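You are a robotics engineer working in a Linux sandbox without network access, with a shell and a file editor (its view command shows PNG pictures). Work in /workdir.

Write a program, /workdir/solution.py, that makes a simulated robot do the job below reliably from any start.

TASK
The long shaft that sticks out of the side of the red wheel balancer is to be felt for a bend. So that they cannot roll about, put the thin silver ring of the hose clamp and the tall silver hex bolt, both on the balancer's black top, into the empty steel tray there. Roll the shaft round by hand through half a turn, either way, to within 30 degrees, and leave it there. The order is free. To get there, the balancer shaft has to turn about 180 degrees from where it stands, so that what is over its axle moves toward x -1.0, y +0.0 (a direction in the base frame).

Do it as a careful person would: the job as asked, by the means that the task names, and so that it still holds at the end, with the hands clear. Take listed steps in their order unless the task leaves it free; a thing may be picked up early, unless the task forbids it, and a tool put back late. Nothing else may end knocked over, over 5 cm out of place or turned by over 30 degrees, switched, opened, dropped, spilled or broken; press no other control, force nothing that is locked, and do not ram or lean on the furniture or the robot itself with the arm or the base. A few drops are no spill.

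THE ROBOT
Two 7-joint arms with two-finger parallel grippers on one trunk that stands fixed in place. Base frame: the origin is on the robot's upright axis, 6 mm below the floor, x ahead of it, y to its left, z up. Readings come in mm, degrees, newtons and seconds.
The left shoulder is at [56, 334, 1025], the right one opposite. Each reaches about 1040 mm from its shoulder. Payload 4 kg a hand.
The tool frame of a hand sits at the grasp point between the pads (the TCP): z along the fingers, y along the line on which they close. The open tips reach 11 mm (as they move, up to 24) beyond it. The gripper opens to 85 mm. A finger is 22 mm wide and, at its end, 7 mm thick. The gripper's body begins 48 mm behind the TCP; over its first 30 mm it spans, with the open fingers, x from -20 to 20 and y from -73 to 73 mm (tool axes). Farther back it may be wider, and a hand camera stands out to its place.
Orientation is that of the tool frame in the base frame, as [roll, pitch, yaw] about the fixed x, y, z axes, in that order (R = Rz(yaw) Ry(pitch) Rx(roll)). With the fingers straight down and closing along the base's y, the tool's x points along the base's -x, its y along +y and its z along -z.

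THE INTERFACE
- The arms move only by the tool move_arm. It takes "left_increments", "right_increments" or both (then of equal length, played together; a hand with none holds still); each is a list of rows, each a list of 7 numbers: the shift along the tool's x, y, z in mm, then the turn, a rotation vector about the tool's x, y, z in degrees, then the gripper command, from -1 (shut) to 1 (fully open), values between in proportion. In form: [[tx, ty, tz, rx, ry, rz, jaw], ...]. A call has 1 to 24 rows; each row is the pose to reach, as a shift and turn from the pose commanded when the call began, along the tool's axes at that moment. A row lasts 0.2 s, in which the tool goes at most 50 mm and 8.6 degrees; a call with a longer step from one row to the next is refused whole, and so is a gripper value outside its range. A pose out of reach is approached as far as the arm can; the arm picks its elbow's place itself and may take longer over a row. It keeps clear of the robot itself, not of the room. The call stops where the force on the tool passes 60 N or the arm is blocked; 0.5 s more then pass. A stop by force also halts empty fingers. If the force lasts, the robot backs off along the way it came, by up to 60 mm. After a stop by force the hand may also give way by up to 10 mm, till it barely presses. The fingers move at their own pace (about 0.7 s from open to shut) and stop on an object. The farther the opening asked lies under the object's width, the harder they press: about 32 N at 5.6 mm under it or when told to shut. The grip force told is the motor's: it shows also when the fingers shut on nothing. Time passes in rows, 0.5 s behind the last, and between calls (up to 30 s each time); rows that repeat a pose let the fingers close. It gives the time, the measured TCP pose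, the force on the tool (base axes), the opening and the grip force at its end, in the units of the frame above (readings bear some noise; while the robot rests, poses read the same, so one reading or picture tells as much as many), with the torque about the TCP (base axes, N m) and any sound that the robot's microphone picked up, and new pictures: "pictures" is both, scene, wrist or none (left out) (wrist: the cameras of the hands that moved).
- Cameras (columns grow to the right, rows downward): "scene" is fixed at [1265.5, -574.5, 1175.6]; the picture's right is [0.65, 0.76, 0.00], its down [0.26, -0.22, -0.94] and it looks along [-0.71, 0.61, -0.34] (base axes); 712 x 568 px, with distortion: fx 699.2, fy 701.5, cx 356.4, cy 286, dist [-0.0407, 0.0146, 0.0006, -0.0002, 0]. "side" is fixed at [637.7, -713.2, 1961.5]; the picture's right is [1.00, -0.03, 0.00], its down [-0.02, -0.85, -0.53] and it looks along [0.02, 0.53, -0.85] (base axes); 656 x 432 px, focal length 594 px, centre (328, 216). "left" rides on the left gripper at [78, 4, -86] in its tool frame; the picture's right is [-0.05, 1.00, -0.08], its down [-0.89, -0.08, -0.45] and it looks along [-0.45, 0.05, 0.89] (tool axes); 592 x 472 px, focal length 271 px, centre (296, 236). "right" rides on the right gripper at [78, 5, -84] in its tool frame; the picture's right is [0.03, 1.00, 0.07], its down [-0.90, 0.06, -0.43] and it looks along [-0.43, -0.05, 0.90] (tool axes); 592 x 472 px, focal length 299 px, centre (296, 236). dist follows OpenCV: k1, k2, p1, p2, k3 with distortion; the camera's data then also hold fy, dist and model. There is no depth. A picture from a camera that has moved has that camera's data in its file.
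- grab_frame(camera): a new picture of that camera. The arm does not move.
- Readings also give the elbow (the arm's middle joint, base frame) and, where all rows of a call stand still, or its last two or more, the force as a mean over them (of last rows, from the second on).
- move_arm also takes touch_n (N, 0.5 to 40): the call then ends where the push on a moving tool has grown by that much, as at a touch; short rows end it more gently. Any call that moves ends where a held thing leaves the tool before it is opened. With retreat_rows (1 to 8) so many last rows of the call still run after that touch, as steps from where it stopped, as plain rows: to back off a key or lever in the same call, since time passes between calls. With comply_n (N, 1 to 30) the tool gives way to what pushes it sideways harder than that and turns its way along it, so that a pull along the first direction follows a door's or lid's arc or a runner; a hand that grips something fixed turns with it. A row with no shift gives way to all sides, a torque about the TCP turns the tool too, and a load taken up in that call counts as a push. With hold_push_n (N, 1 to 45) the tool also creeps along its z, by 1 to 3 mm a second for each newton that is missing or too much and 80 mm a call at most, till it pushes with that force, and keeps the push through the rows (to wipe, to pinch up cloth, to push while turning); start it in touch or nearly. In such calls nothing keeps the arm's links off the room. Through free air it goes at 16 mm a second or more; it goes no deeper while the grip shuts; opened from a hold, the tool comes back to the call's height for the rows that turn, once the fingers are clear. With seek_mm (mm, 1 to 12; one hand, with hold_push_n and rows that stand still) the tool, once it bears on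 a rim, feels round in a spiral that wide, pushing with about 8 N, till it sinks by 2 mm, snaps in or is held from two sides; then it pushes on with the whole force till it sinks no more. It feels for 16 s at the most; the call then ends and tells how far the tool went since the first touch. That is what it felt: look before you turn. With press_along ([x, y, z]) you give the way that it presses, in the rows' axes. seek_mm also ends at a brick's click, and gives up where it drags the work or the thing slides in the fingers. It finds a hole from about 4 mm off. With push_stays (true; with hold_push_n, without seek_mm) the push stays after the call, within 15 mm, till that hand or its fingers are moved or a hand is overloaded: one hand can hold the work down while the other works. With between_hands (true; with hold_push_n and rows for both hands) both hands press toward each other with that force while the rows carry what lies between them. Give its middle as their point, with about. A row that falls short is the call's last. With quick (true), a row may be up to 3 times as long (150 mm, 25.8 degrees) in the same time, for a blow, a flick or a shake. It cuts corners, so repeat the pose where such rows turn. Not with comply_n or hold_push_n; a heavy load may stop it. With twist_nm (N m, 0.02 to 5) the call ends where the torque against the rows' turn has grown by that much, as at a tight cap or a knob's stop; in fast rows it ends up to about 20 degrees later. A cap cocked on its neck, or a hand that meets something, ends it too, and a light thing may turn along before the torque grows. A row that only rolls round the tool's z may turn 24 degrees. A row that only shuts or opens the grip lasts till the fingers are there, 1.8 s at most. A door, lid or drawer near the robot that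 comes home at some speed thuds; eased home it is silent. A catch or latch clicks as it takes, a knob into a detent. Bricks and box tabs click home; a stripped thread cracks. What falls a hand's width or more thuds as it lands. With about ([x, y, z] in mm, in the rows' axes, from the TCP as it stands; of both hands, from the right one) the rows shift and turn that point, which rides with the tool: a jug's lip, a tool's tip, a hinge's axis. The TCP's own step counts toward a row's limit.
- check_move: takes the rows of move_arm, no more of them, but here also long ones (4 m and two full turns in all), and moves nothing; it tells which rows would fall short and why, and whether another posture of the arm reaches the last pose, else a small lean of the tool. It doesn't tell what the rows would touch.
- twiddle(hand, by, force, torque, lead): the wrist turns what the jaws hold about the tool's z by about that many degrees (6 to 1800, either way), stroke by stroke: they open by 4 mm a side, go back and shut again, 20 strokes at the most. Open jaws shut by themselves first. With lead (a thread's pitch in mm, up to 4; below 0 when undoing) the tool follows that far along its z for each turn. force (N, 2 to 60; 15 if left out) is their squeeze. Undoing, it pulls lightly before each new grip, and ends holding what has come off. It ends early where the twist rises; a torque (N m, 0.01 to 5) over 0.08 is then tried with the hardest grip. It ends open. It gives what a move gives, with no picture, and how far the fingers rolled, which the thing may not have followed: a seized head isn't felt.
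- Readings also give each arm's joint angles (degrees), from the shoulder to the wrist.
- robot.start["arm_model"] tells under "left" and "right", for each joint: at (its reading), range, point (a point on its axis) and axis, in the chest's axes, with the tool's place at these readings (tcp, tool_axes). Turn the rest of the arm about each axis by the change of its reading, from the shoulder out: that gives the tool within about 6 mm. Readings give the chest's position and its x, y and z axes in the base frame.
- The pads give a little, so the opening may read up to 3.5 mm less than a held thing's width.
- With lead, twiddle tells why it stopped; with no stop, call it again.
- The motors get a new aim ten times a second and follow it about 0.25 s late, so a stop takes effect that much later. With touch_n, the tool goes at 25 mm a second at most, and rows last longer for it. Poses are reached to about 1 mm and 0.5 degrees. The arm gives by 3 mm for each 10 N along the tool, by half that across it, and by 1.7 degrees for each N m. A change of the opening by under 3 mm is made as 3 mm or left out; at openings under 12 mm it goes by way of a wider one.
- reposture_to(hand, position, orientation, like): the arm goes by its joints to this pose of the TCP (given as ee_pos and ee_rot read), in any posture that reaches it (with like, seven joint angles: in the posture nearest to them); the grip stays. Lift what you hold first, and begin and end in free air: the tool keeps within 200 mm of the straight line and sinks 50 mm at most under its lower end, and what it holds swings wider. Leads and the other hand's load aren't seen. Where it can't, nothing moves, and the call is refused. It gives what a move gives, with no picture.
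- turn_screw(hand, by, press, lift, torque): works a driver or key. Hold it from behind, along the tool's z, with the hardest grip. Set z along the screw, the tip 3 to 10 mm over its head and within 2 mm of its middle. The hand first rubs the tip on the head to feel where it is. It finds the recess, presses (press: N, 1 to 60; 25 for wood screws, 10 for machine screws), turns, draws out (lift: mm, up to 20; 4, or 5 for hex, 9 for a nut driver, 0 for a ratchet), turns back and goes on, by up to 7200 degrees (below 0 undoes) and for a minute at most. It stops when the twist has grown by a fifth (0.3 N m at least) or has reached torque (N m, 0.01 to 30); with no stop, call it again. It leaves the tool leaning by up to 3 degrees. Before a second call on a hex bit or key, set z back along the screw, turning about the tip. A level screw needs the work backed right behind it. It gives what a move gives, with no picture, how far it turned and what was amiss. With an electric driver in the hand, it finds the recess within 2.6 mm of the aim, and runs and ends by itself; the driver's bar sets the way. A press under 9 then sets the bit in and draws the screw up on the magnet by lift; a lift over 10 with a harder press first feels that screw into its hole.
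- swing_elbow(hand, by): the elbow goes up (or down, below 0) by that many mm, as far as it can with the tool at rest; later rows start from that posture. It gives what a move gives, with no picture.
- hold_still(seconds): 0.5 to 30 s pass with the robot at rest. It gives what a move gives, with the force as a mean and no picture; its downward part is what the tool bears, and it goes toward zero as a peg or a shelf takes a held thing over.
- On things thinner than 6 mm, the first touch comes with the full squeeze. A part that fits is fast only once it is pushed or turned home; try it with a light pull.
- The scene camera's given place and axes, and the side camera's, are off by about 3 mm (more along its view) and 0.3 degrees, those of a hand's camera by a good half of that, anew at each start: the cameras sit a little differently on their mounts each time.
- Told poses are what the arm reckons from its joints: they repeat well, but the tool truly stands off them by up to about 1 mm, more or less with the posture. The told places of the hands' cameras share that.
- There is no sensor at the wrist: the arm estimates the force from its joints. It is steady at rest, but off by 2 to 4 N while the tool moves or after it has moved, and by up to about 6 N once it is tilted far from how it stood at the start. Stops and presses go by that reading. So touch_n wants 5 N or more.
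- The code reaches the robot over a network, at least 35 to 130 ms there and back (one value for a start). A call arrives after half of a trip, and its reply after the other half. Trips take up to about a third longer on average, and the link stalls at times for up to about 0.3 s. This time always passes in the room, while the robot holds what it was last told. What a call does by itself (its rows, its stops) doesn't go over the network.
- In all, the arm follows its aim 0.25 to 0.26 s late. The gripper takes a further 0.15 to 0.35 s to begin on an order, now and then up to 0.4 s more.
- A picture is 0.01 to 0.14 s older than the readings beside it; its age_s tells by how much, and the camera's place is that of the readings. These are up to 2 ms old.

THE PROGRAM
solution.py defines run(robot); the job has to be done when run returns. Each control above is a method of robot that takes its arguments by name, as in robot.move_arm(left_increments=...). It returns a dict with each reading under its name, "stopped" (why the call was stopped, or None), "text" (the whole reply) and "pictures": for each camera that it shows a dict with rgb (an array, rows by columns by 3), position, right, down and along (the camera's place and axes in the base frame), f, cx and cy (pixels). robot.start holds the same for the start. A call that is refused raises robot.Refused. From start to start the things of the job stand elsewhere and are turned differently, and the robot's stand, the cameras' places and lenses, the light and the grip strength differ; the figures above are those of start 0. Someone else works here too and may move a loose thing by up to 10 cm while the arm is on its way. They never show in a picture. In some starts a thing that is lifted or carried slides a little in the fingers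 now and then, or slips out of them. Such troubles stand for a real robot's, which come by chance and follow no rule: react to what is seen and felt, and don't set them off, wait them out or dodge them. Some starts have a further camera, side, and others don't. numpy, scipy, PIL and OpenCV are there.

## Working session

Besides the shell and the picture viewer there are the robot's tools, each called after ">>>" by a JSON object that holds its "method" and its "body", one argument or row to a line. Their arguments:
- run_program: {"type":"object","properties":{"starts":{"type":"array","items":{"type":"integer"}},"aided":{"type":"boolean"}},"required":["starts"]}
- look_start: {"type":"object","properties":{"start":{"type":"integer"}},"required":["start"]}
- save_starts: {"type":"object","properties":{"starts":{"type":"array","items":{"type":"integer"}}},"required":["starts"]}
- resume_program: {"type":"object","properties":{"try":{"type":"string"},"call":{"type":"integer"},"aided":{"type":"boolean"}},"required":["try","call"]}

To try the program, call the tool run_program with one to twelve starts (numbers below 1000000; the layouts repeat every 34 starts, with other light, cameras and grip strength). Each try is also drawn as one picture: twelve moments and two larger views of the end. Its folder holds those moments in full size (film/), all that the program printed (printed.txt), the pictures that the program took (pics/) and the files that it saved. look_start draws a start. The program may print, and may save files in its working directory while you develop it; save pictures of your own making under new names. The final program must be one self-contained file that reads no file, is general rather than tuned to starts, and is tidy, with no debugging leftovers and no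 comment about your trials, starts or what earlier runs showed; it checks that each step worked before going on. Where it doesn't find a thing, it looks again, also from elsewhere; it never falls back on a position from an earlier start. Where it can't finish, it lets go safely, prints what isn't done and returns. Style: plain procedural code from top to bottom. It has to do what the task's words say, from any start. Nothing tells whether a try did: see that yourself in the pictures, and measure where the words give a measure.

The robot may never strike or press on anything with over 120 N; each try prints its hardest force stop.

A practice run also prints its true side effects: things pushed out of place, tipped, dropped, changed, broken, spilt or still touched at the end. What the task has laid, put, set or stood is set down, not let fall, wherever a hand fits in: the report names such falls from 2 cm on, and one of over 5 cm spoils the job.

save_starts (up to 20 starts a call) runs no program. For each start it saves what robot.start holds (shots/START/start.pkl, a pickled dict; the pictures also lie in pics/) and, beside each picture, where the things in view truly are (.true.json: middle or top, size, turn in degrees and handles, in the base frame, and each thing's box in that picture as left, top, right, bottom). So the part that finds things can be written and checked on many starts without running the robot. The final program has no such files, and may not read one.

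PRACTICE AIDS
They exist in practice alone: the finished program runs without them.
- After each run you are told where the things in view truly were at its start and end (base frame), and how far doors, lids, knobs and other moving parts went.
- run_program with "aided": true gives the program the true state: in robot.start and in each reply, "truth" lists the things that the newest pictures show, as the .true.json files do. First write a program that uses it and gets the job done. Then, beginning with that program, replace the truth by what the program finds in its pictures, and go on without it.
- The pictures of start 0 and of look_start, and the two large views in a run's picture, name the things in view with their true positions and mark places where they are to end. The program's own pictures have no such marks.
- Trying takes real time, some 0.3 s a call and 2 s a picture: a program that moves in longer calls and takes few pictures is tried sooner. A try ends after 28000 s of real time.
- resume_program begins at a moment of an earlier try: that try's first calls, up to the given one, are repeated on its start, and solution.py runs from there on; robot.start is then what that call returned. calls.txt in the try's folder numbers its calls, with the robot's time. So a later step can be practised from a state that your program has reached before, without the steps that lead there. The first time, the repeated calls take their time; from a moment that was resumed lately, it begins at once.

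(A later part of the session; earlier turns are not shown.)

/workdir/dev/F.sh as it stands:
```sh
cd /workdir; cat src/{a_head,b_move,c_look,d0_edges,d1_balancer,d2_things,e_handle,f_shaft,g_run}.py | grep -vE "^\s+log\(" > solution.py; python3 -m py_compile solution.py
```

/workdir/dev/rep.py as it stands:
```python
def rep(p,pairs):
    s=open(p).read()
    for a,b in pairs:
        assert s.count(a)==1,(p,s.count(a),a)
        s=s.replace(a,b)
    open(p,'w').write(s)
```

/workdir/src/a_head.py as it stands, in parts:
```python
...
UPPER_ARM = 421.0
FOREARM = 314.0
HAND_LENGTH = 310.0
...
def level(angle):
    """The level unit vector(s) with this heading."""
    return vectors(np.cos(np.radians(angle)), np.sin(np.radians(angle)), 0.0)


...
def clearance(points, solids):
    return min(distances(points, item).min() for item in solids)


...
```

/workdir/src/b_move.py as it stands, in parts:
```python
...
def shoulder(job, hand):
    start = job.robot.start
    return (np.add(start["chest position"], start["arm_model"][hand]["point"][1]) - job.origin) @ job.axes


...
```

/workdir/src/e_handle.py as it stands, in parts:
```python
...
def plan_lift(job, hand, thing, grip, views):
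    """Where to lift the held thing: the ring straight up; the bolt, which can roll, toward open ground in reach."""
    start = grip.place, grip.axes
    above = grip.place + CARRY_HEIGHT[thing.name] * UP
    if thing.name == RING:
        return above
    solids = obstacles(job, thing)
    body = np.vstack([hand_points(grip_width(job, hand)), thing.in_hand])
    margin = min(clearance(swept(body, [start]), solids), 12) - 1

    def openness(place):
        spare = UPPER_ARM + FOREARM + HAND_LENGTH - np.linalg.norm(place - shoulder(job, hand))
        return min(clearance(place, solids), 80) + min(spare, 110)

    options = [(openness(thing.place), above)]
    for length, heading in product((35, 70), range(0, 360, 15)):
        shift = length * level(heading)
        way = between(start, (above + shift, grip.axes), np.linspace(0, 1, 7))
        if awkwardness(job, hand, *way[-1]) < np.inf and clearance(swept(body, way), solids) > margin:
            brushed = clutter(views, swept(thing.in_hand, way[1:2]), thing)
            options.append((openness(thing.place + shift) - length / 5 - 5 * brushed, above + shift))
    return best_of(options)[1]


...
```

```bash
cd /workdir && python3 - <<'E'
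import sys; sys.path.insert(0,'dev')
from rep import rep
rep('src/e_handle.py',[('''    def openness(place):
        spare = UPPER_ARM + FOREARM + HAND_LENGTH - np.linalg.norm(place - shoulder(job, hand))
        return min(clearance(place, solids), 80) + min(spare, 110)

    options = [(openness(thing.place), above)]
    for length, heading in product((35, 70), range(0, 360, 15)):
        shift = length * level(heading)
''','''    def openness(shift):
        ground = thing.place + shift + 40 * level(grip.heading)
        spare = UPPER_ARM + FOREARM + HAND_LENGTH - np.linalg.norm(ground - shoulder(job, hand))
        return min(clearance(ground, solids), 90) + min(spare, 110)

    options = [(openness(0), above)]
    for length, swing in product((35, 70), range(90, 271, 15)):
        shift = length * level(grip.heading + swing)
'''),('openness(thing.place + shift)','openness(shift)')])
E
cd dev; export OMP_NUM_THREADS=1; python3 h6.py 2>&1 | tail -32 | cut -c1-100 | sed -E 's/ [0-9.]+s$//' | paste - -
```

```text
2 [310 520] 55 [ -2 -69] (32, 817) (102, 797) awk0 0	3 [280 369] 45 [-62  30] (134, 968) (74, 901) awk6 0
5 [279 413] 45 [-68  13] (140, 966) (126, 899) awk6 0	6 [171 454] 30 [0 0] (99, 869) (99, 869) awk1 0
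8 [206 411] 35 [-16  30] (142, 916) (111, 893) awk1 0	9 [197 497] 60 [-48 -50] (56, 934) (81, 898) awk2 0
10 [186 406] 40 [-4 34] (64, 938) (51, 922) awk2 0	11 [238 410] 35 [-30  16] (142, 927) (126, 894) awk1 0
12 [301 448] 45 [-68  14] (105, 974) (91, 907) awk6 0	13 [160 459] 5 [0 0] (94, 594) (94, 594) awk0 0
14 [170 414] 30 [0 0] (62, 873) (62, 873) awk2 0	15 [248 276] 35 [ 4 69] (59, 905) (129, 890) awk1 0
16 [264 384] 45 [-65  24] (145, 972) (81, 905) awk6 0	17 [265 387] 40 [-38  58] (141, 942) (107, 895) awk2 0
18 [249 504] 65 [-49 -49] (48, 944) (98, 908) awk2 0	19 [181 497] 50 [-32 -62] (56, 861) (73, 847) awk1 0
20 [204 361] 35 [0 0] (144, 896) (144, 896) awk1 0	21 [202 404] 25 [0 0] (131, 848) (131, 848) awk2 0
22 [231 265] 35 [23 65] (48, 891) (113, 893) awk1 0	23 [263 497] 65 [-49 -49] (56, 946) (105, 904) awk0 0
24 [317 445] 50 [-33 -10] (108, 909) (118, 877) awk0 0	25 [253 271] 45 [-48  50] (54, 958) (81, 900) awk6 0
26 [300 484] 65 [-57 -40] (69, 944) (109, 898) awk0 0	27 [298 480] 60 [-58 -38] (72, 936) (111, 890) awk0 0
28 [302 399] 65 [-66  22] (154, 1013) (131, 946) awk4 0	29 [143 499] 45 [  3 -34] (52, 822) (49, 837) awk3 0
30 [220 390] 40 [-33   8] (162, 929) (129, 896) awk2 0	31 [179 412] 20 [0 0] (92, 811) (92, 811) awk0 0
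32 [128 452] 20 [0 0] (60, 785) (60, 785) awk0 0	33 [272 523] 25 [  6 -69] (30, 689) (99, 687) awk0 0
4 [258 429] 35 [0 0] (124, 894) (124, 894) awk1 0	7 [181 463] 25 [0 0] (90, 825) (90, 825) awk0 0
```

```bash
cd /workdir && bash dev/F.sh; awk 'length>120{print FILENAME": "FNR}' solution.py; cp -r src src_024; md5sum solution.py
```

```text
9ed0d3c830a3643f927031e8eaafb7da  solution.py
```

>>> {"method": "run_program", "body": {
  "starts": [232,197],
  "aided": true
}}

```text
start 232: the program ran to its end; ended at 314 s after 141 calls; force stops 0; side effects: none; picture: runs/024_start232/film.png
truly, at the start (base frame, mm): hose clamp middle [713.0, 238.0, 774.0], turned -131.0 degrees; parts tray middle [665.0, 64.0, 785.0], turned 94.0 degrees; M12 x 50 hex bolt middle [986.0, 18.0, 797.0], turned 122.0 degrees; balancer shaft middle [685.0, -394.0, 681.0], turned to -0.0 degrees (shut 0.0, open 360.0); wheel weight middle [575.0, 237.0, 774.0], turned 9.0 degrees; wheel weight middle [595.0, 287.0, 774.0], turned -9.0 degrees; wheel weight middle [606.0, 326.0, 774.0], turned 2.0 degrees; wheel weight middle [604.0, 374.0, 774.0], turned -3.0 degrees
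truly, at the end (base frame, mm): hose clamp middle [663.0, 10.0, 778.0], turned -177.0 degrees; parts tray middle [665.0, 64.0, 785.0], turned 94.0 degrees; M12 x 50 hex bolt middle [661.0, 117.0, 800.0], turned 39.0 degrees; balancer shaft middle [685.0, -394.0, 681.0], turned to 184.3 degrees (shut 0.0, open 360.0); wheel weight middle [595.0, 287.0, 774.0], turned -9.0 degrees; wheel weight middle [606.0, 326.0, 774.0], turned 2.0 degrees; wheel weight middle [575.0, 237.0, 774.0], turned 9.0 degrees; wheel weight middle [604.0, 374.0, 774.0], turned -3.0 degrees
truly, parts that move: balancer shaft turns from 0 (shut) to 360 (open) degrees: -0 at the start, -0 to 184.3 on the way, 184.3 at the end; balancer calibrate button slides from 0 (shut) to 4 (open) mm: -0 at the start, -0 to -0 on the way, -0 at the end; balancer mode switch turns from 0 (shut) to 90 (open) degrees: 0 at the start, 0 to 0 on the way, 0 at the end; balancer spin button slides from 0 (shut) to 4 (open) mm: -0 at the start, -0 to -0 on the way, -0 at the end; balancer power switch turns from 0 (shut) to 90 (open) degrees: 0 at the start, 0 to 0 on the way, 0 at the end

start 197: the program ran to its end; ended at 360 s after 156 calls; force stops 0; side effects: none; picture: runs/024_start197/film.png
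truly, at the start (base frame, mm): hose clamp middle [678.0, 454.0, 771.0], turned 70.0 degrees; parts tray middle [652.0, 132.0, 783.0], turned 110.0 degrees; M12 x 50 hex bolt middle [954.0, 261.0, 794.0], turned 138.0 degrees; balancer shaft middle [714.0, -262.0, 678.0], turned to -0.0 degrees (shut 0.0, open 360.0); wheel weight middle [553.0, 333.0, 772.0], turned 1.0 degrees; wheel weight middle [536.0, 287.0, 772.0], turned 9.0 degrees; wheel weight middle [543.0, 389.0, 772.0], turned 5.0 degrees; wheel weight middle [537.0, 437.0, 772.0], turned 6.0 degrees; pin punch middle [817.0, 17.0, 771.0], turned 27.0 degrees
truly, at the end (base frame, mm): hose clamp middle [649.0, 155.0, 775.0], turned 7.0 degrees; parts tray middle [652.0, 132.0, 783.0], turned 110.0 degrees; M12 x 50 hex bolt middle [687.0, 91.0, 798.0], turned 79.0 degrees; balancer shaft middle [714.0, -262.0, 678.0], turned to 184.6 degrees (shut 0.0, open 360.0); wheel weight middle [536.0, 287.0, 772.0], turned 9.0 degrees; wheel weight middle [553.0, 333.0, 772.0], turned 1.0 degrees; wheel weight middle [543.0, 389.0, 772.0], turned 5.0 degrees; wheel weight middle [537.0, 437.0, 772.0], turned 6.0 degrees
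truly, parts that move: balancer shaft turns from 0 (shut) to 360 (open) degrees: -0 at the start, -0.1 to 184.6 on the way, 184.6 at the end; balancer calibrate button slides from 0 (shut) to 4 (open) mm: -0 at the start, -0 to -0 on the way, -0 at the end; balancer spin button slides from 0 (shut) to 4 (open) mm: -0 at the start, -0 to -0 on the way, -0 at the end; balancer mode switch turns from 0 (shut) to 90 (open) degrees: -0 at the start, -0 to -0 on the way, -0 at the end; balancer power switch turns from 0 (shut) to 90 (open) degrees: 0 at the start, 0 to 0 on the way, 0 at the end
```

>>> {"method": "run_program", "body": {
  "starts": [236,237,238,239,240,241,242,243,244,245,246,247]
}}

```text
start 236: the program ran to its end; ended at 304 s after 141 calls; force stops 0; side effects: none; picture: runs/025_start236/film.png
truly, at the start (base frame, mm): hose clamp middle [690.0, 416.0, 770.0], turned -77.0 degrees; parts tray middle [681.0, 155.0, 782.0], turned 113.0 degrees; M12 x 50 hex bolt middle [797.0, 235.0, 793.0], turned -27.0 degrees; balancer shaft middle [696.0, -235.0, 677.0], turned to -0.0 degrees (shut 0.0, open 360.0); wheel weight middle [584.0, 326.0, 771.0], turned 8.0 degrees; wheel weight middle [612.0, 380.0, 770.0], turned -10.0 degrees; wheel weight middle [619.0, 422.0, 770.0], turned 9.0 degrees; wheel weight middle [604.0, 467.0, 770.0], turned -1.0 degrees
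truly, at the end (base frame, mm): hose clamp middle [671.0, 175.0, 774.0], turned -99.0 degrees; parts tray middle [681.0, 155.0, 782.0], turned 113.0 degrees; M12 x 50 hex bolt middle [686.0, 100.0, 797.0], turned -19.0 degrees; balancer shaft middle [696.0, -235.0, 677.0], turned to 184.5 degrees (shut 0.0, open 360.0); wheel weight middle [584.0, 326.0, 771.0], turned 8.0 degrees; wheel weight middle [612.0, 380.0, 770.0], turned -10.0 degrees; wheel weight middle [619.0, 422.0, 770.0], turned 9.0 degrees; wheel weight middle [604.0, 467.0, 770.0], turned -1.0 degrees
truly, parts that move: balancer shaft turns from 0 (shut) to 360 (open) degrees: -0 at the start, -0 to 184.5 on the way, 184.5 at the end; balancer calibrate button slides from 0 (shut) to 4 (open) mm: -0 at the start, -0 to -0 on the way, -0 at the end; balancer spin button slides from 0 (shut) to 4 (open) mm: -0 at the start, -0 to -0 on the way, -0 at the end; balancer mode switch turns from 0 (shut) to 90 (open) degrees: -0 at the start, -0 to -0 on the way, -0 at the end; balancer power switch turns from 0 (shut) to 90 (open) degrees: -0 at the start, -0 to -0 on the way, -0 at the end

start 237: the program ran to its end; ended at 387 s after 174 calls; force stops 0; side effects: none; picture: runs/025_start237/film.png
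truly, at the start (base frame, mm): hose clamp middle [423.0, 785.0, 767.0], turned -7.0 degrees; parts tray middle [311.0, 541.0, 779.0], turned 151.0 degrees; M12 x 50 hex bolt middle [393.0, 879.0, 790.0], turned 38.0 degrees; balancer shaft middle [613.0, 320.0, 674.0], turned to -0.0 degrees (shut 0.0, open 360.0); pin punch middle [448.0, 656.0, 766.0], turned 137.0 degrees; wheel weight middle [152.0, 649.0, 767.0], turned 52.0 degrees; wheel weight middle [134.0, 706.0, 768.0], turned 41.0 degrees; balancer spin button middle [443.0, 957.0, 1018.0], slid to -0.0 (shut 0.0, open 4.0)
truly, at the end (base frame, mm): hose clamp middle [300.0, 570.0, 771.0], turned -12.0 degrees; parts tray middle [311.0, 541.0, 779.0], turned 151.0 degrees; M12 x 50 hex bolt middle [368.0, 531.0, 794.0], turned -87.0 degrees; balancer shaft middle [613.0, 320.0, 674.0], turned to 169.9 degrees (shut 0.0, open 360.0); pin punch middle [448.0, 656.0, 766.0], turned 137.0 degrees
truly, parts that move: balancer shaft turns from 0 (shut) to 360 (open) degrees: -0 at the start, -0 to 169.9 on the way, 169.9 at the end; balancer spin button slides from 0 (shut) to 4 (open) mm: -0 at the start, -0 to -0 on the way, -0 at the end; balancer calibrate button slides from 0 (shut) to 4 (open) mm: -0 at the start, -0 to -0 on the way, -0 at the end; balancer mode switch turns from 0 (shut) to 90 (open) degrees: -0 at the start, -0 to -0 on the way, -0 at the end; balancer power switch turns from 0 (shut) to 90 (open) degrees: -0 at the start, -0 to -0 on the way, -0 at the end
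Looking again, since the hose clamp is not in the fingers.

start 238: the program ran to its end; ended at 288 s after 136 calls; force stops 0; side effects: none; picture: runs/025_start238/film.png
truly, at the start (base frame, mm): hose clamp middle [871.0, 145.0, 774.0], turned 178.0 degrees; parts tray middle [647.0, 134.0, 785.0], turned 100.0 degrees; M12 x 50 hex bolt middle [901.0, 4.0, 796.0], turned 136.0 degrees; balancer shaft middle [662.0, -283.0, 681.0], turned to -0.0 degrees (shut 0.0, open 360.0); wheel weight middle [622.0, 288.0, 774.0], turned 3.0 degrees; wheel weight middle [623.0, 336.0, 774.0], turned -11.0 degrees; wheel weight middle [642.0, 381.0, 774.0], turned 6.0 degrees
truly, at the end (base frame, mm): hose clamp middle [655.0, 186.0, 778.0], turned -124.0 degrees; parts tray middle [647.0, 134.0, 785.0], turned 100.0 degrees; M12 x 50 hex bolt middle [657.0, 83.0, 800.0], turned 95.0 degrees; balancer shaft middle [662.0, -283.0, 680.0], turned to 184.3 degrees (shut 0.0, open 360.0); wheel weight middle [623.0, 336.0, 774.0], turned -11.0 degrees; wheel weight middle [622.0, 288.0, 774.0], turned 3.0 degrees; wheel weight middle [642.0, 381.0, 774.0], turned 6.0 degrees; wheel weight middle [629.0, 423.0, 774.0], turned 5.0 degrees
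truly, parts that move: balancer shaft turns from 0 (shut) to 360 (open) degrees: -0 at the start, -0 to 184.3 on the way, 184.3 at the end; balancer calibrate button slides from 0 (shut) to 4 (open) mm: -0 at the start, -0 to -0 on the way, -0 at the end; balancer spin button slides from 0 (shut) to 4 (open) mm: -0 at the start, -0 to -0 on the way, -0 at the end

start 239: the program ran to its end; ended at 312 s after 144 calls; force stops 0; side effects: none; picture: runs/025_start239/film.png
truly, at the start (base frame, mm): hose clamp middle [667.0, 342.0, 763.0], turned 134.0 degrees; parts tray middle [693.0, 145.0, 774.0], turned 179.0 degrees; M12 x 50 hex bolt middle [943.0, 134.0, 786.0], turned 58.0 degrees; balancer shaft middle [634.0, -308.0, 670.0], turned to -0.0 degrees (shut 0.0, open 360.0); wheel weight middle [582.0, 298.0, 763.0], turned 0.0 degrees; wheel weight middle [580.0, 353.0, 763.0], turned -10.0 degrees; wheel weight middle [592.0, 399.0, 763.0], turned -2.0 degrees
truly, at the end (base frame, mm): hose clamp middle [635.0, 147.0, 767.0], turned 153.0 degrees; parts tray middle [693.0, 145.0, 774.0], turned 179.0 degrees; M12 x 50 hex bolt middle [751.0, 144.0, 790.0], turned 94.0 degrees; balancer shaft middle [634.0, -308.0, 670.0], turned to 185.2 degrees (shut 0.0, open 360.0); wheel weight middle [580.0, 353.0, 763.0], turned -10.0 degrees; wheel weight middle [582.0, 298.0, 763.0], turned 0.0 degrees; wheel weight middle [592.0, 399.0, 763.0], turned -2.0 degrees; wheel weight middle [596.0, 443.0, 763.0], turned -5.0 degrees
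truly, parts that move: balancer shaft turns from 0 (shut) to 360 (open) degrees: -0 at the start, -0 to 185.2 on the way, 185.2 at the end; balancer calibrate button slides from 0 (shut) to 4 (open) mm: -0 at the start, -0 to -0 on the way, -0 at the end; balancer spin button slides from 0 (shut) to 4 (open) mm: -0 at the start, -0 to -0 on the way, -0 at the end; balancer mode switch turns from 0 (shut) to 90 (open) degrees: -0 at the start, -0 to -0 on the way, -0 at the end; balancer power switch turns from 0 (shut) to 90 (open) degrees: -0 at the start, -0 to -0 on the way, -0 at the end

start 240: the program ran to its end; ended at 327 s after 153 calls; force stops 0; side effects: none; picture: runs/025_start240/film.png
truly, at the start (base frame, mm): hose clamp middle [605.0, -413.0, 770.0], turned -177.0 degrees; parts tray middle [453.0, -535.0, 782.0], turned 38.0 degrees; M12 x 50 hex bolt middle [784.0, -616.0, 793.0], turned 172.0 degrees; balancer shaft middle [208.0, -834.0, 677.0], turned to -0.0 degrees (shut 0.0, open 360.0); wheel weight middle [496.0, -343.0, 771.0], turned -31.0 degrees; wheel weight middle [554.0, -319.0, 770.0], turned -51.0 degrees; pin punch middle [503.0, -698.0, 770.0], turned 13.0 degrees; wheel weight middle [588.0, -292.0, 770.0], turned -37.0 degrees; wheel weight middle [623.0, -237.0, 770.0], turned -38.0 degrees; balancer spin button middle [837.0, -636.0, 1021.0], slid to -0.0 (shut 0.0, open 4.0)
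truly, at the end (base frame, mm): hose clamp middle [494.0, -502.0, 774.0], turned 180.0 degrees; parts tray middle [453.0, -535.0, 782.0], turned 38.0 degrees; M12 x 50 hex bolt middle [411.0, -569.0, 797.0], turned 163.0 degrees; balancer shaft middle [208.0, -834.0, 677.0], turned to 181.4 degrees (shut 0.0, open 360.0); wheel weight middle [496.0, -343.0, 771.0], turned -31.0 degrees; wheel weight middle [554.0, -319.0, 770.0], turned -51.0 degrees; wheel weight middle [588.0, -292.0, 770.0], turned -37.0 degrees; wheel weight middle [623.0, -237.0, 770.0], turned -38.0 degrees
truly, parts that move: balancer shaft turns from 0 (shut) to 360 (open) degrees: -0 at the start, -0 to 181.5 on the way, 181.4 at the end; balancer spin button slides from 0 (shut) to 4 (open) mm: -0 at the start, -0 to -0 on the way, -0 at the end; balancer calibrate button slides from 0 (shut) to 4 (open) mm: -0 at the start, -0 to -0 on the way, -0 at the end; balancer mode switch turns from 0 (shut) to 90 (open) degrees: -0 at the start, -0 to -0 on the way, -0 at the end; balancer power switch turns from 0 (shut) to 90 (open) degrees: 0 at the start, 0 to 0 on the way, 0 at the end

start 241: the program ran to its end; ended at 309 s after 145 calls; force stops 0; side effects: none; picture: runs/025_start241/film.png
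truly, at the start (base frame, mm): hose clamp middle [640.0, 286.0, 772.0], turned -78.0 degrees; parts tray middle [669.0, 51.0, 784.0], turned -166.0 degrees; M12 x 50 hex bolt middle [938.0, 20.0, 794.0], turned -108.0 degrees; balancer shaft middle [703.0, -390.0, 678.0], turned to -0.0 degrees (shut 0.0, open 360.0); wheel weight middle [573.0, 223.0, 772.0], turned 1.0 degrees; wheel weight middle [577.0, 263.0, 772.0], turned 10.0 degrees; wheel weight middle [576.0, 166.0, 772.0], turned 11.0 degrees; wheel weight middle [576.0, 306.0, 772.0], turned 5.0 degrees
truly, at the end (base frame, mm): hose clamp middle [642.0, 41.0, 776.0], turned -120.0 degrees; parts tray middle [669.0, 51.0, 784.0], turned -166.0 degrees; M12 x 50 hex bolt middle [726.0, 45.0, 798.0], turned -132.0 degrees; balancer shaft middle [703.0, -390.0, 678.0], turned to 186.0 degrees (shut 0.0, open 360.0); wheel weight middle [576.0, 306.0, 772.0], turned 5.0 degrees; wheel weight middle [577.0, 263.0, 772.0], turned 10.0 degrees; wheel weight middle [573.0, 223.0, 772.0], turned 1.0 degrees; wheel weight middle [576.0, 166.0, 772.0], turned 11.0 degrees
truly, parts that move: balancer shaft turns from 0 (shut) to 360 (open) degrees: -0 at the start, -0 to 186 on the way, 186 at the end; balancer calibrate button slides from 0 (shut) to 4 (open) mm: -0 at the start, -0 to -0 on the way, -0 at the end; balancer mode switch turns from 0 (shut) to 90 (open) degrees: 0 at the start, 0 to 0 on the way, 0 at the end; balancer spin button slides from 0 (shut) to 4 (open) mm: -0 at the start, -0 to -0 on the way, -0 at the end; balancer power switch turns from 0 (shut) to 90 (open) degrees: 0 at the start, 0 to 0 on the way, 0 at the end

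start 242: the program ran to its end; ended at 313 s after 142 calls; force stops 0; side effects: none; picture: runs/025_start242/film.png
truly, at the start (base frame, mm): hose clamp middle [823.0, 225.0, 758.0], turned -57.0 degrees; parts tray middle [630.0, 174.0, 771.0], turned 110.0 degrees; M12 x 50 hex bolt middle [898.0, 203.0, 782.0], turned 171.0 degrees; balancer shaft middle [668.0, -253.0, 666.0], turned to -0.0 degrees (shut 0.0, open 360.0); wheel weight middle [526.0, 339.0, 759.0], turned 4.0 degrees; wheel weight middle [557.0, 391.0, 759.0], turned -2.0 degrees; wheel weight middle [550.0, 441.0, 759.0], turned 5.0 degrees; wheel weight middle [544.0, 483.0, 760.0], turned 2.0 degrees
truly, at the end (base frame, mm): hose clamp middle [673.0, 127.0, 762.0], turned -32.0 degrees; parts tray middle [630.0, 174.0, 771.0], turned 110.0 degrees; M12 x 50 hex bolt middle [630.0, 233.0, 786.0], turned -130.0 degrees; balancer shaft middle [668.0, -253.0, 666.0], turned to 180.9 degrees (shut 0.0, open 360.0); wheel weight middle [526.0, 339.0, 759.0], turned 4.0 degrees; wheel weight middle [557.0, 391.0, 759.0], turned -2.0 degrees; wheel weight middle [550.0, 441.0, 759.0], turned 5.0 degrees; wheel weight middle [544.0, 483.0, 760.0], turned 2.0 degrees
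truly, parts that move: balancer shaft turns from 0 (shut) to 360 (open) degrees: -0 at the start, -0.1 to 180.9 on the way, 180.9 at the end; balancer calibrate button slides from 0 (shut) to 4 (open) mm: -0 at the start, -0 to -0 on the way, -0 at the end; balancer spin button slides from 0 (shut) to 4 (open) mm: -0 at the start, -0 to -0 on the way, -0 at the end; balancer mode switch turns from 0 (shut) to 90 (open) degrees: -0 at the start, -0 to -0 on the way, -0 at the end; balancer power switch turns from 0 (shut) to 90 (open) degrees: -0 at the start, -0 to -0 on the way, -0 at the end

start 243: the program ran to its end; ended at 308 s after 147 calls; force stops 0; side effects: none; picture: runs/025_start243/film.png
truly, at the start (base frame, mm): hose clamp middle [862.0, 114.0, 763.0], turned -9.0 degrees; parts tray middle [646.0, 66.0, 774.0], turned 90.0 degrees; M12 x 50 hex bolt middle [961.0, 115.0, 786.0], turned -21.0 degrees; balancer shaft middle [664.0, -298.0, 670.0], turned to -0.0 degrees (shut 0.0, open 360.0); wheel weight middle [616.0, 271.0, 764.0], turned 0.0 degrees; wheel weight middle [636.0, 324.0, 763.0], turned -13.0 degrees; wheel weight middle [646.0, 370.0, 763.0], turned -1.0 degrees; wheel weight middle [647.0, 417.0, 764.0], turned -4.0 degrees
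truly, at the end (base frame, mm): hose clamp middle [671.0, 125.0, 767.0], turned 31.0 degrees; parts tray middle [646.0, 66.0, 774.0], turned 90.0 degrees; M12 x 50 hex bolt middle [667.0, 7.0, 790.0], turned -69.0 degrees; balancer shaft middle [664.0, -298.0, 670.0], turned to 182.3 degrees (shut 0.0, open 360.0); wheel weight middle [616.0, 271.0, 764.0], turned 0.0 degrees; wheel weight middle [636.0, 324.0, 763.0], turned -13.0 degrees; wheel weight middle [646.0, 370.0, 763.0], turned -1.0 degrees; wheel weight middle [647.0, 417.0, 764.0], turned -4.0 degrees
truly, parts that move: balancer shaft turns from 0 (shut) to 360 (open) degrees: -0 at the start, -0 to 182.3 on the way, 182.3 at the end; balancer calibrate button slides from 0 (shut) to 4 (open) mm: -0 at the start, -0 to -0 on the way, -0 at the end; balancer spin button slides from 0 (shut) to 4 (open) mm: -0 at the start, -0 to -0 on the way, -0 at the end; balancer mode switch turns from 0 (shut) to 90 (open) degrees: 0 at the start, 0 to 0 on the way, 0 at the end; balancer power switch turns from 0 (shut) to 90 (open) degrees: 0 at the start, 0 to 0 on the way, 0 at the end

start 244: the program ran to its end; ended at 290 s after 137 calls; force stops 0; side effects: none; picture: runs/025_start244/film.png
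truly, at the start (base frame, mm): hose clamp middle [716.0, 327.0, 760.0], turned -138.0 degrees; parts tray middle [672.0, 138.0, 771.0], turned 76.0 degrees; M12 x 50 hex bolt middle [869.0, 179.0, 783.0], turned 29.0 degrees; balancer shaft middle [672.0, -276.0, 667.0], turned to -0.0 degrees (shut 0.0, open 360.0); wheel weight middle [603.0, 312.0, 761.0], turned 3.0 degrees; wheel weight middle [620.0, 359.0, 761.0], turned -16.0 degrees; wheel weight middle [641.0, 408.0, 761.0], turned 2.0 degrees; wheel weight middle [649.0, 456.0, 761.0], turned -1.0 degrees
truly, at the end (base frame, mm): hose clamp middle [683.0, 191.0, 764.0], turned -141.0 degrees; parts tray middle [672.0, 138.0, 771.0], turned 76.0 degrees; M12 x 50 hex bolt middle [677.0, 81.0, 787.0], turned -21.0 degrees; balancer shaft middle [672.0, -276.0, 667.0], turned to 183.8 degrees (shut 0.0, open 360.0); wheel weight middle [603.0, 312.0, 761.0], turned 3.0 degrees; wheel weight middle [620.0, 359.0, 761.0], turned -16.0 degrees; wheel weight middle [641.0, 408.0, 761.0], turned 2.0 degrees; wheel weight middle [649.0, 456.0, 761.0], turned -1.0 degrees
truly, parts that move: balancer shaft turns from 0 (shut) to 360 (open) degrees: -0 at the start, -0 to 183.8 on the way, 183.8 at the end; balancer calibrate button slides from 0 (shut) to 4 (open) mm: -0 at the start, -0 to -0 on the way, -0 at the end; balancer spin button slides from 0 (shut) to 4 (open) mm: -0 at the start, -0 to -0 on the way, -0 at the end; balancer mode switch turns from 0 (shut) to 90 (open) degrees: 0 at the start, 0 to 0 on the way, 0 at the end

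start 245: the program ran to its end; ended at 321 s after 148 calls; force stops 0; side effects: none; picture: runs/025_start245/film.png
truly, at the start (base frame, mm): hose clamp middle [690.0, 655.0, 763.0], turned -179.0 degrees; parts tray middle [649.0, 329.0, 776.0], turned 98.0 degrees; M12 x 50 hex bolt middle [841.0, 390.0, 786.0], turned -142.0 degrees; balancer shaft middle [679.0, -92.0, 670.0], turned to -0.0 degrees (shut 0.0, open 360.0); wheel weight middle [572.0, 488.0, 764.0], turned 7.0 degrees; wheel weight middle [577.0, 538.0, 764.0], turned -8.0 degrees; wheel weight middle [561.0, 588.0, 764.0], turned 4.0 degrees; wheel weight middle [568.0, 633.0, 764.0], turned 3.0 degrees
truly, at the end (base frame, mm): hose clamp middle [659.0, 359.0, 768.0], turned -179.0 degrees; parts tray middle [649.0, 329.0, 776.0], turned 98.0 degrees; M12 x 50 hex bolt middle [677.0, 273.0, 790.0], turned 169.0 degrees; balancer shaft middle [679.0, -92.0, 670.0], turned to 183.5 degrees (shut 0.0, open 360.0); blue fender cloth middle [320.0, -631.0, 1211.0], its own corners [[342.0, -821.0, 1073.0], [331.0, -519.0, 1027.0], [302.0, -478.0, 957.0], [309.0, -789.0, 959.0]], 8% lying open; wheel weight middle [572.0, 488.0, 764.0], turned 7.0 degrees; wheel weight middle [577.0, 538.0, 764.0], turned -8.0 degrees; wheel weight middle [561.0, 588.0, 764.0], turned 4.0 degrees
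truly, parts that move: balancer shaft turns from 0 (shut) to 360 (open) degrees: -0 at the start, -0.2 to 183.5 on the way, 183.5 at the end; balancer calibrate button slides from 0 (shut) to 4 (open) mm: -0 at the start, -0 to -0 on the way, -0 at the end; balancer spin button slides from 0 (shut) to 4 (open) mm: -0 at the start, -0 to -0 on the way, -0 at the end; balancer mode switch turns from 0 (shut) to 90 (open) degrees: -0 at the start, -0 to -0 on the way, -0 at the end; balancer power switch turns from 0 (shut) to 90 (open) degrees: 0 at the start, 0 to 0 on the way, 0 at the end

start 246: the program ran to its end; ended at 309 s after 142 calls; force stops 0; side effects: none; picture: runs/025_start246/film.png
truly, at the start (base frame, mm): hose clamp middle [737.0, 390.0, 765.0], turned -62.0 degrees; parts tray middle [660.0, 69.0, 776.0], turned 74.0 degrees; M12 x 50 hex bolt middle [902.0, 97.0, 788.0], turned -48.0 degrees; balancer shaft middle [703.0, -329.0, 672.0], turned to -0.0 degrees (shut 0.0, open 360.0); wheel weight middle [627.0, 232.0, 766.0], turned 1.0 degrees; wheel weight middle [646.0, 277.0, 765.0], turned -13.0 degrees; wheel weight middle [658.0, 335.0, 766.0], turned 10.0 degrees
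truly, at the end (base frame, mm): hose clamp middle [649.0, 93.0, 769.0], turned -84.0 degrees; parts tray middle [660.0, 69.0, 776.0], turned 74.0 degrees; M12 x 50 hex bolt middle [664.0, 18.0, 792.0], turned -99.0 degrees; balancer shaft middle [703.0, -329.0, 672.0], turned to 184.9 degrees (shut 0.0, open 360.0); wheel weight middle [643.0, 387.0, 766.0], turned 0.0 degrees; wheel weight middle [627.0, 232.0, 766.0], turned 1.0 degrees; wheel weight middle [646.0, 277.0, 765.0], turned -13.0 degrees; wheel weight middle [658.0, 335.0, 766.0], turned 10.0 degrees
truly, parts that move: balancer shaft turns from 0 (shut) to 360 (open) degrees: -0 at the start, -0.1 to 184.9 on the way, 184.9 at the end; balancer calibrate button slides from 0 (shut) to 4 (open) mm: -0 at the start, -0 to -0 on the way, -0 at the end; balancer mode switch turns from 0 (shut) to 90 (open) degrees: 0 at the start, 0 to 0 on the way, 0 at the end; balancer spin button slides from 0 (shut) to 4 (open) mm: -0 at the start, -0 to -0 on the way, -0 at the end; balancer power switch turns from 0 (shut) to 90 (open) degrees: -0 at the start, -0 to -0 on the way, -0 at the end

start 247: the program ran to its end; ended at 364 s after 160 calls; force stops 0; side effects: none; picture: runs/025_start247/film.png
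truly, at the start (base frame, mm): hose clamp middle [772.0, 238.0, 769.0], turned -105.0 degrees; parts tray middle [699.0, 65.0, 781.0], turned 93.0 degrees; M12 x 50 hex bolt middle [920.0, 88.0, 792.0], turned 18.0 degrees; balancer shaft middle [663.0, -393.0, 676.0], turned to -0.0 degrees (shut 0.0, open 360.0); wheel weight middle [638.0, 234.0, 769.0], turned -4.0 degrees; wheel weight middle [663.0, 278.0, 769.0], turned -17.0 degrees; wheel weight middle [676.0, 329.0, 770.0], turned 1.0 degrees; wheel weight middle [697.0, 377.0, 770.0], turned -9.0 degrees
truly, at the end (base frame, mm): hose clamp middle [698.0, 15.0, 773.0], turned 164.0 degrees; parts tray middle [699.0, 65.0, 781.0], turned 93.0 degrees; M12 x 50 hex bolt middle [700.0, 92.0, 796.0], turned -2.0 degrees; balancer shaft middle [663.0, -393.0, 676.0], turned to 185.1 degrees (shut 0.0, open 360.0); wheel weight middle [638.0, 234.0, 769.0], turned -4.0 degrees; wheel weight middle [663.0, 278.0, 769.0], turned -17.0 degrees; wheel weight middle [676.0, 329.0, 770.0], turned 1.0 degrees; wheel weight middle [697.0, 377.0, 770.0], turned -9.0 degrees
truly, parts that move: balancer shaft turns from 0 (shut) to 360 (open) degrees: -0 at the start, -0.1 to 185.1 on the way, 185.1 at the end; balancer calibrate button slides from 0 (shut) to 4 (open) mm: -0 at the start, -0 to -0 on the way, -0 at the end; balancer mode switch turns from 0 (shut) to 90 (open) degrees: 0 at the start, 0 to 0 on the way, 0 at the end; balancer spin button slides from 0 (shut) to 4 (open) mm: -0 at the start, -0 to -0 on the way, -0 at the end; balancer power switch turns from 0 (shut) to 90 (open) degrees: -0 at the start, -0 to -0 on the way, -0 at the end
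```

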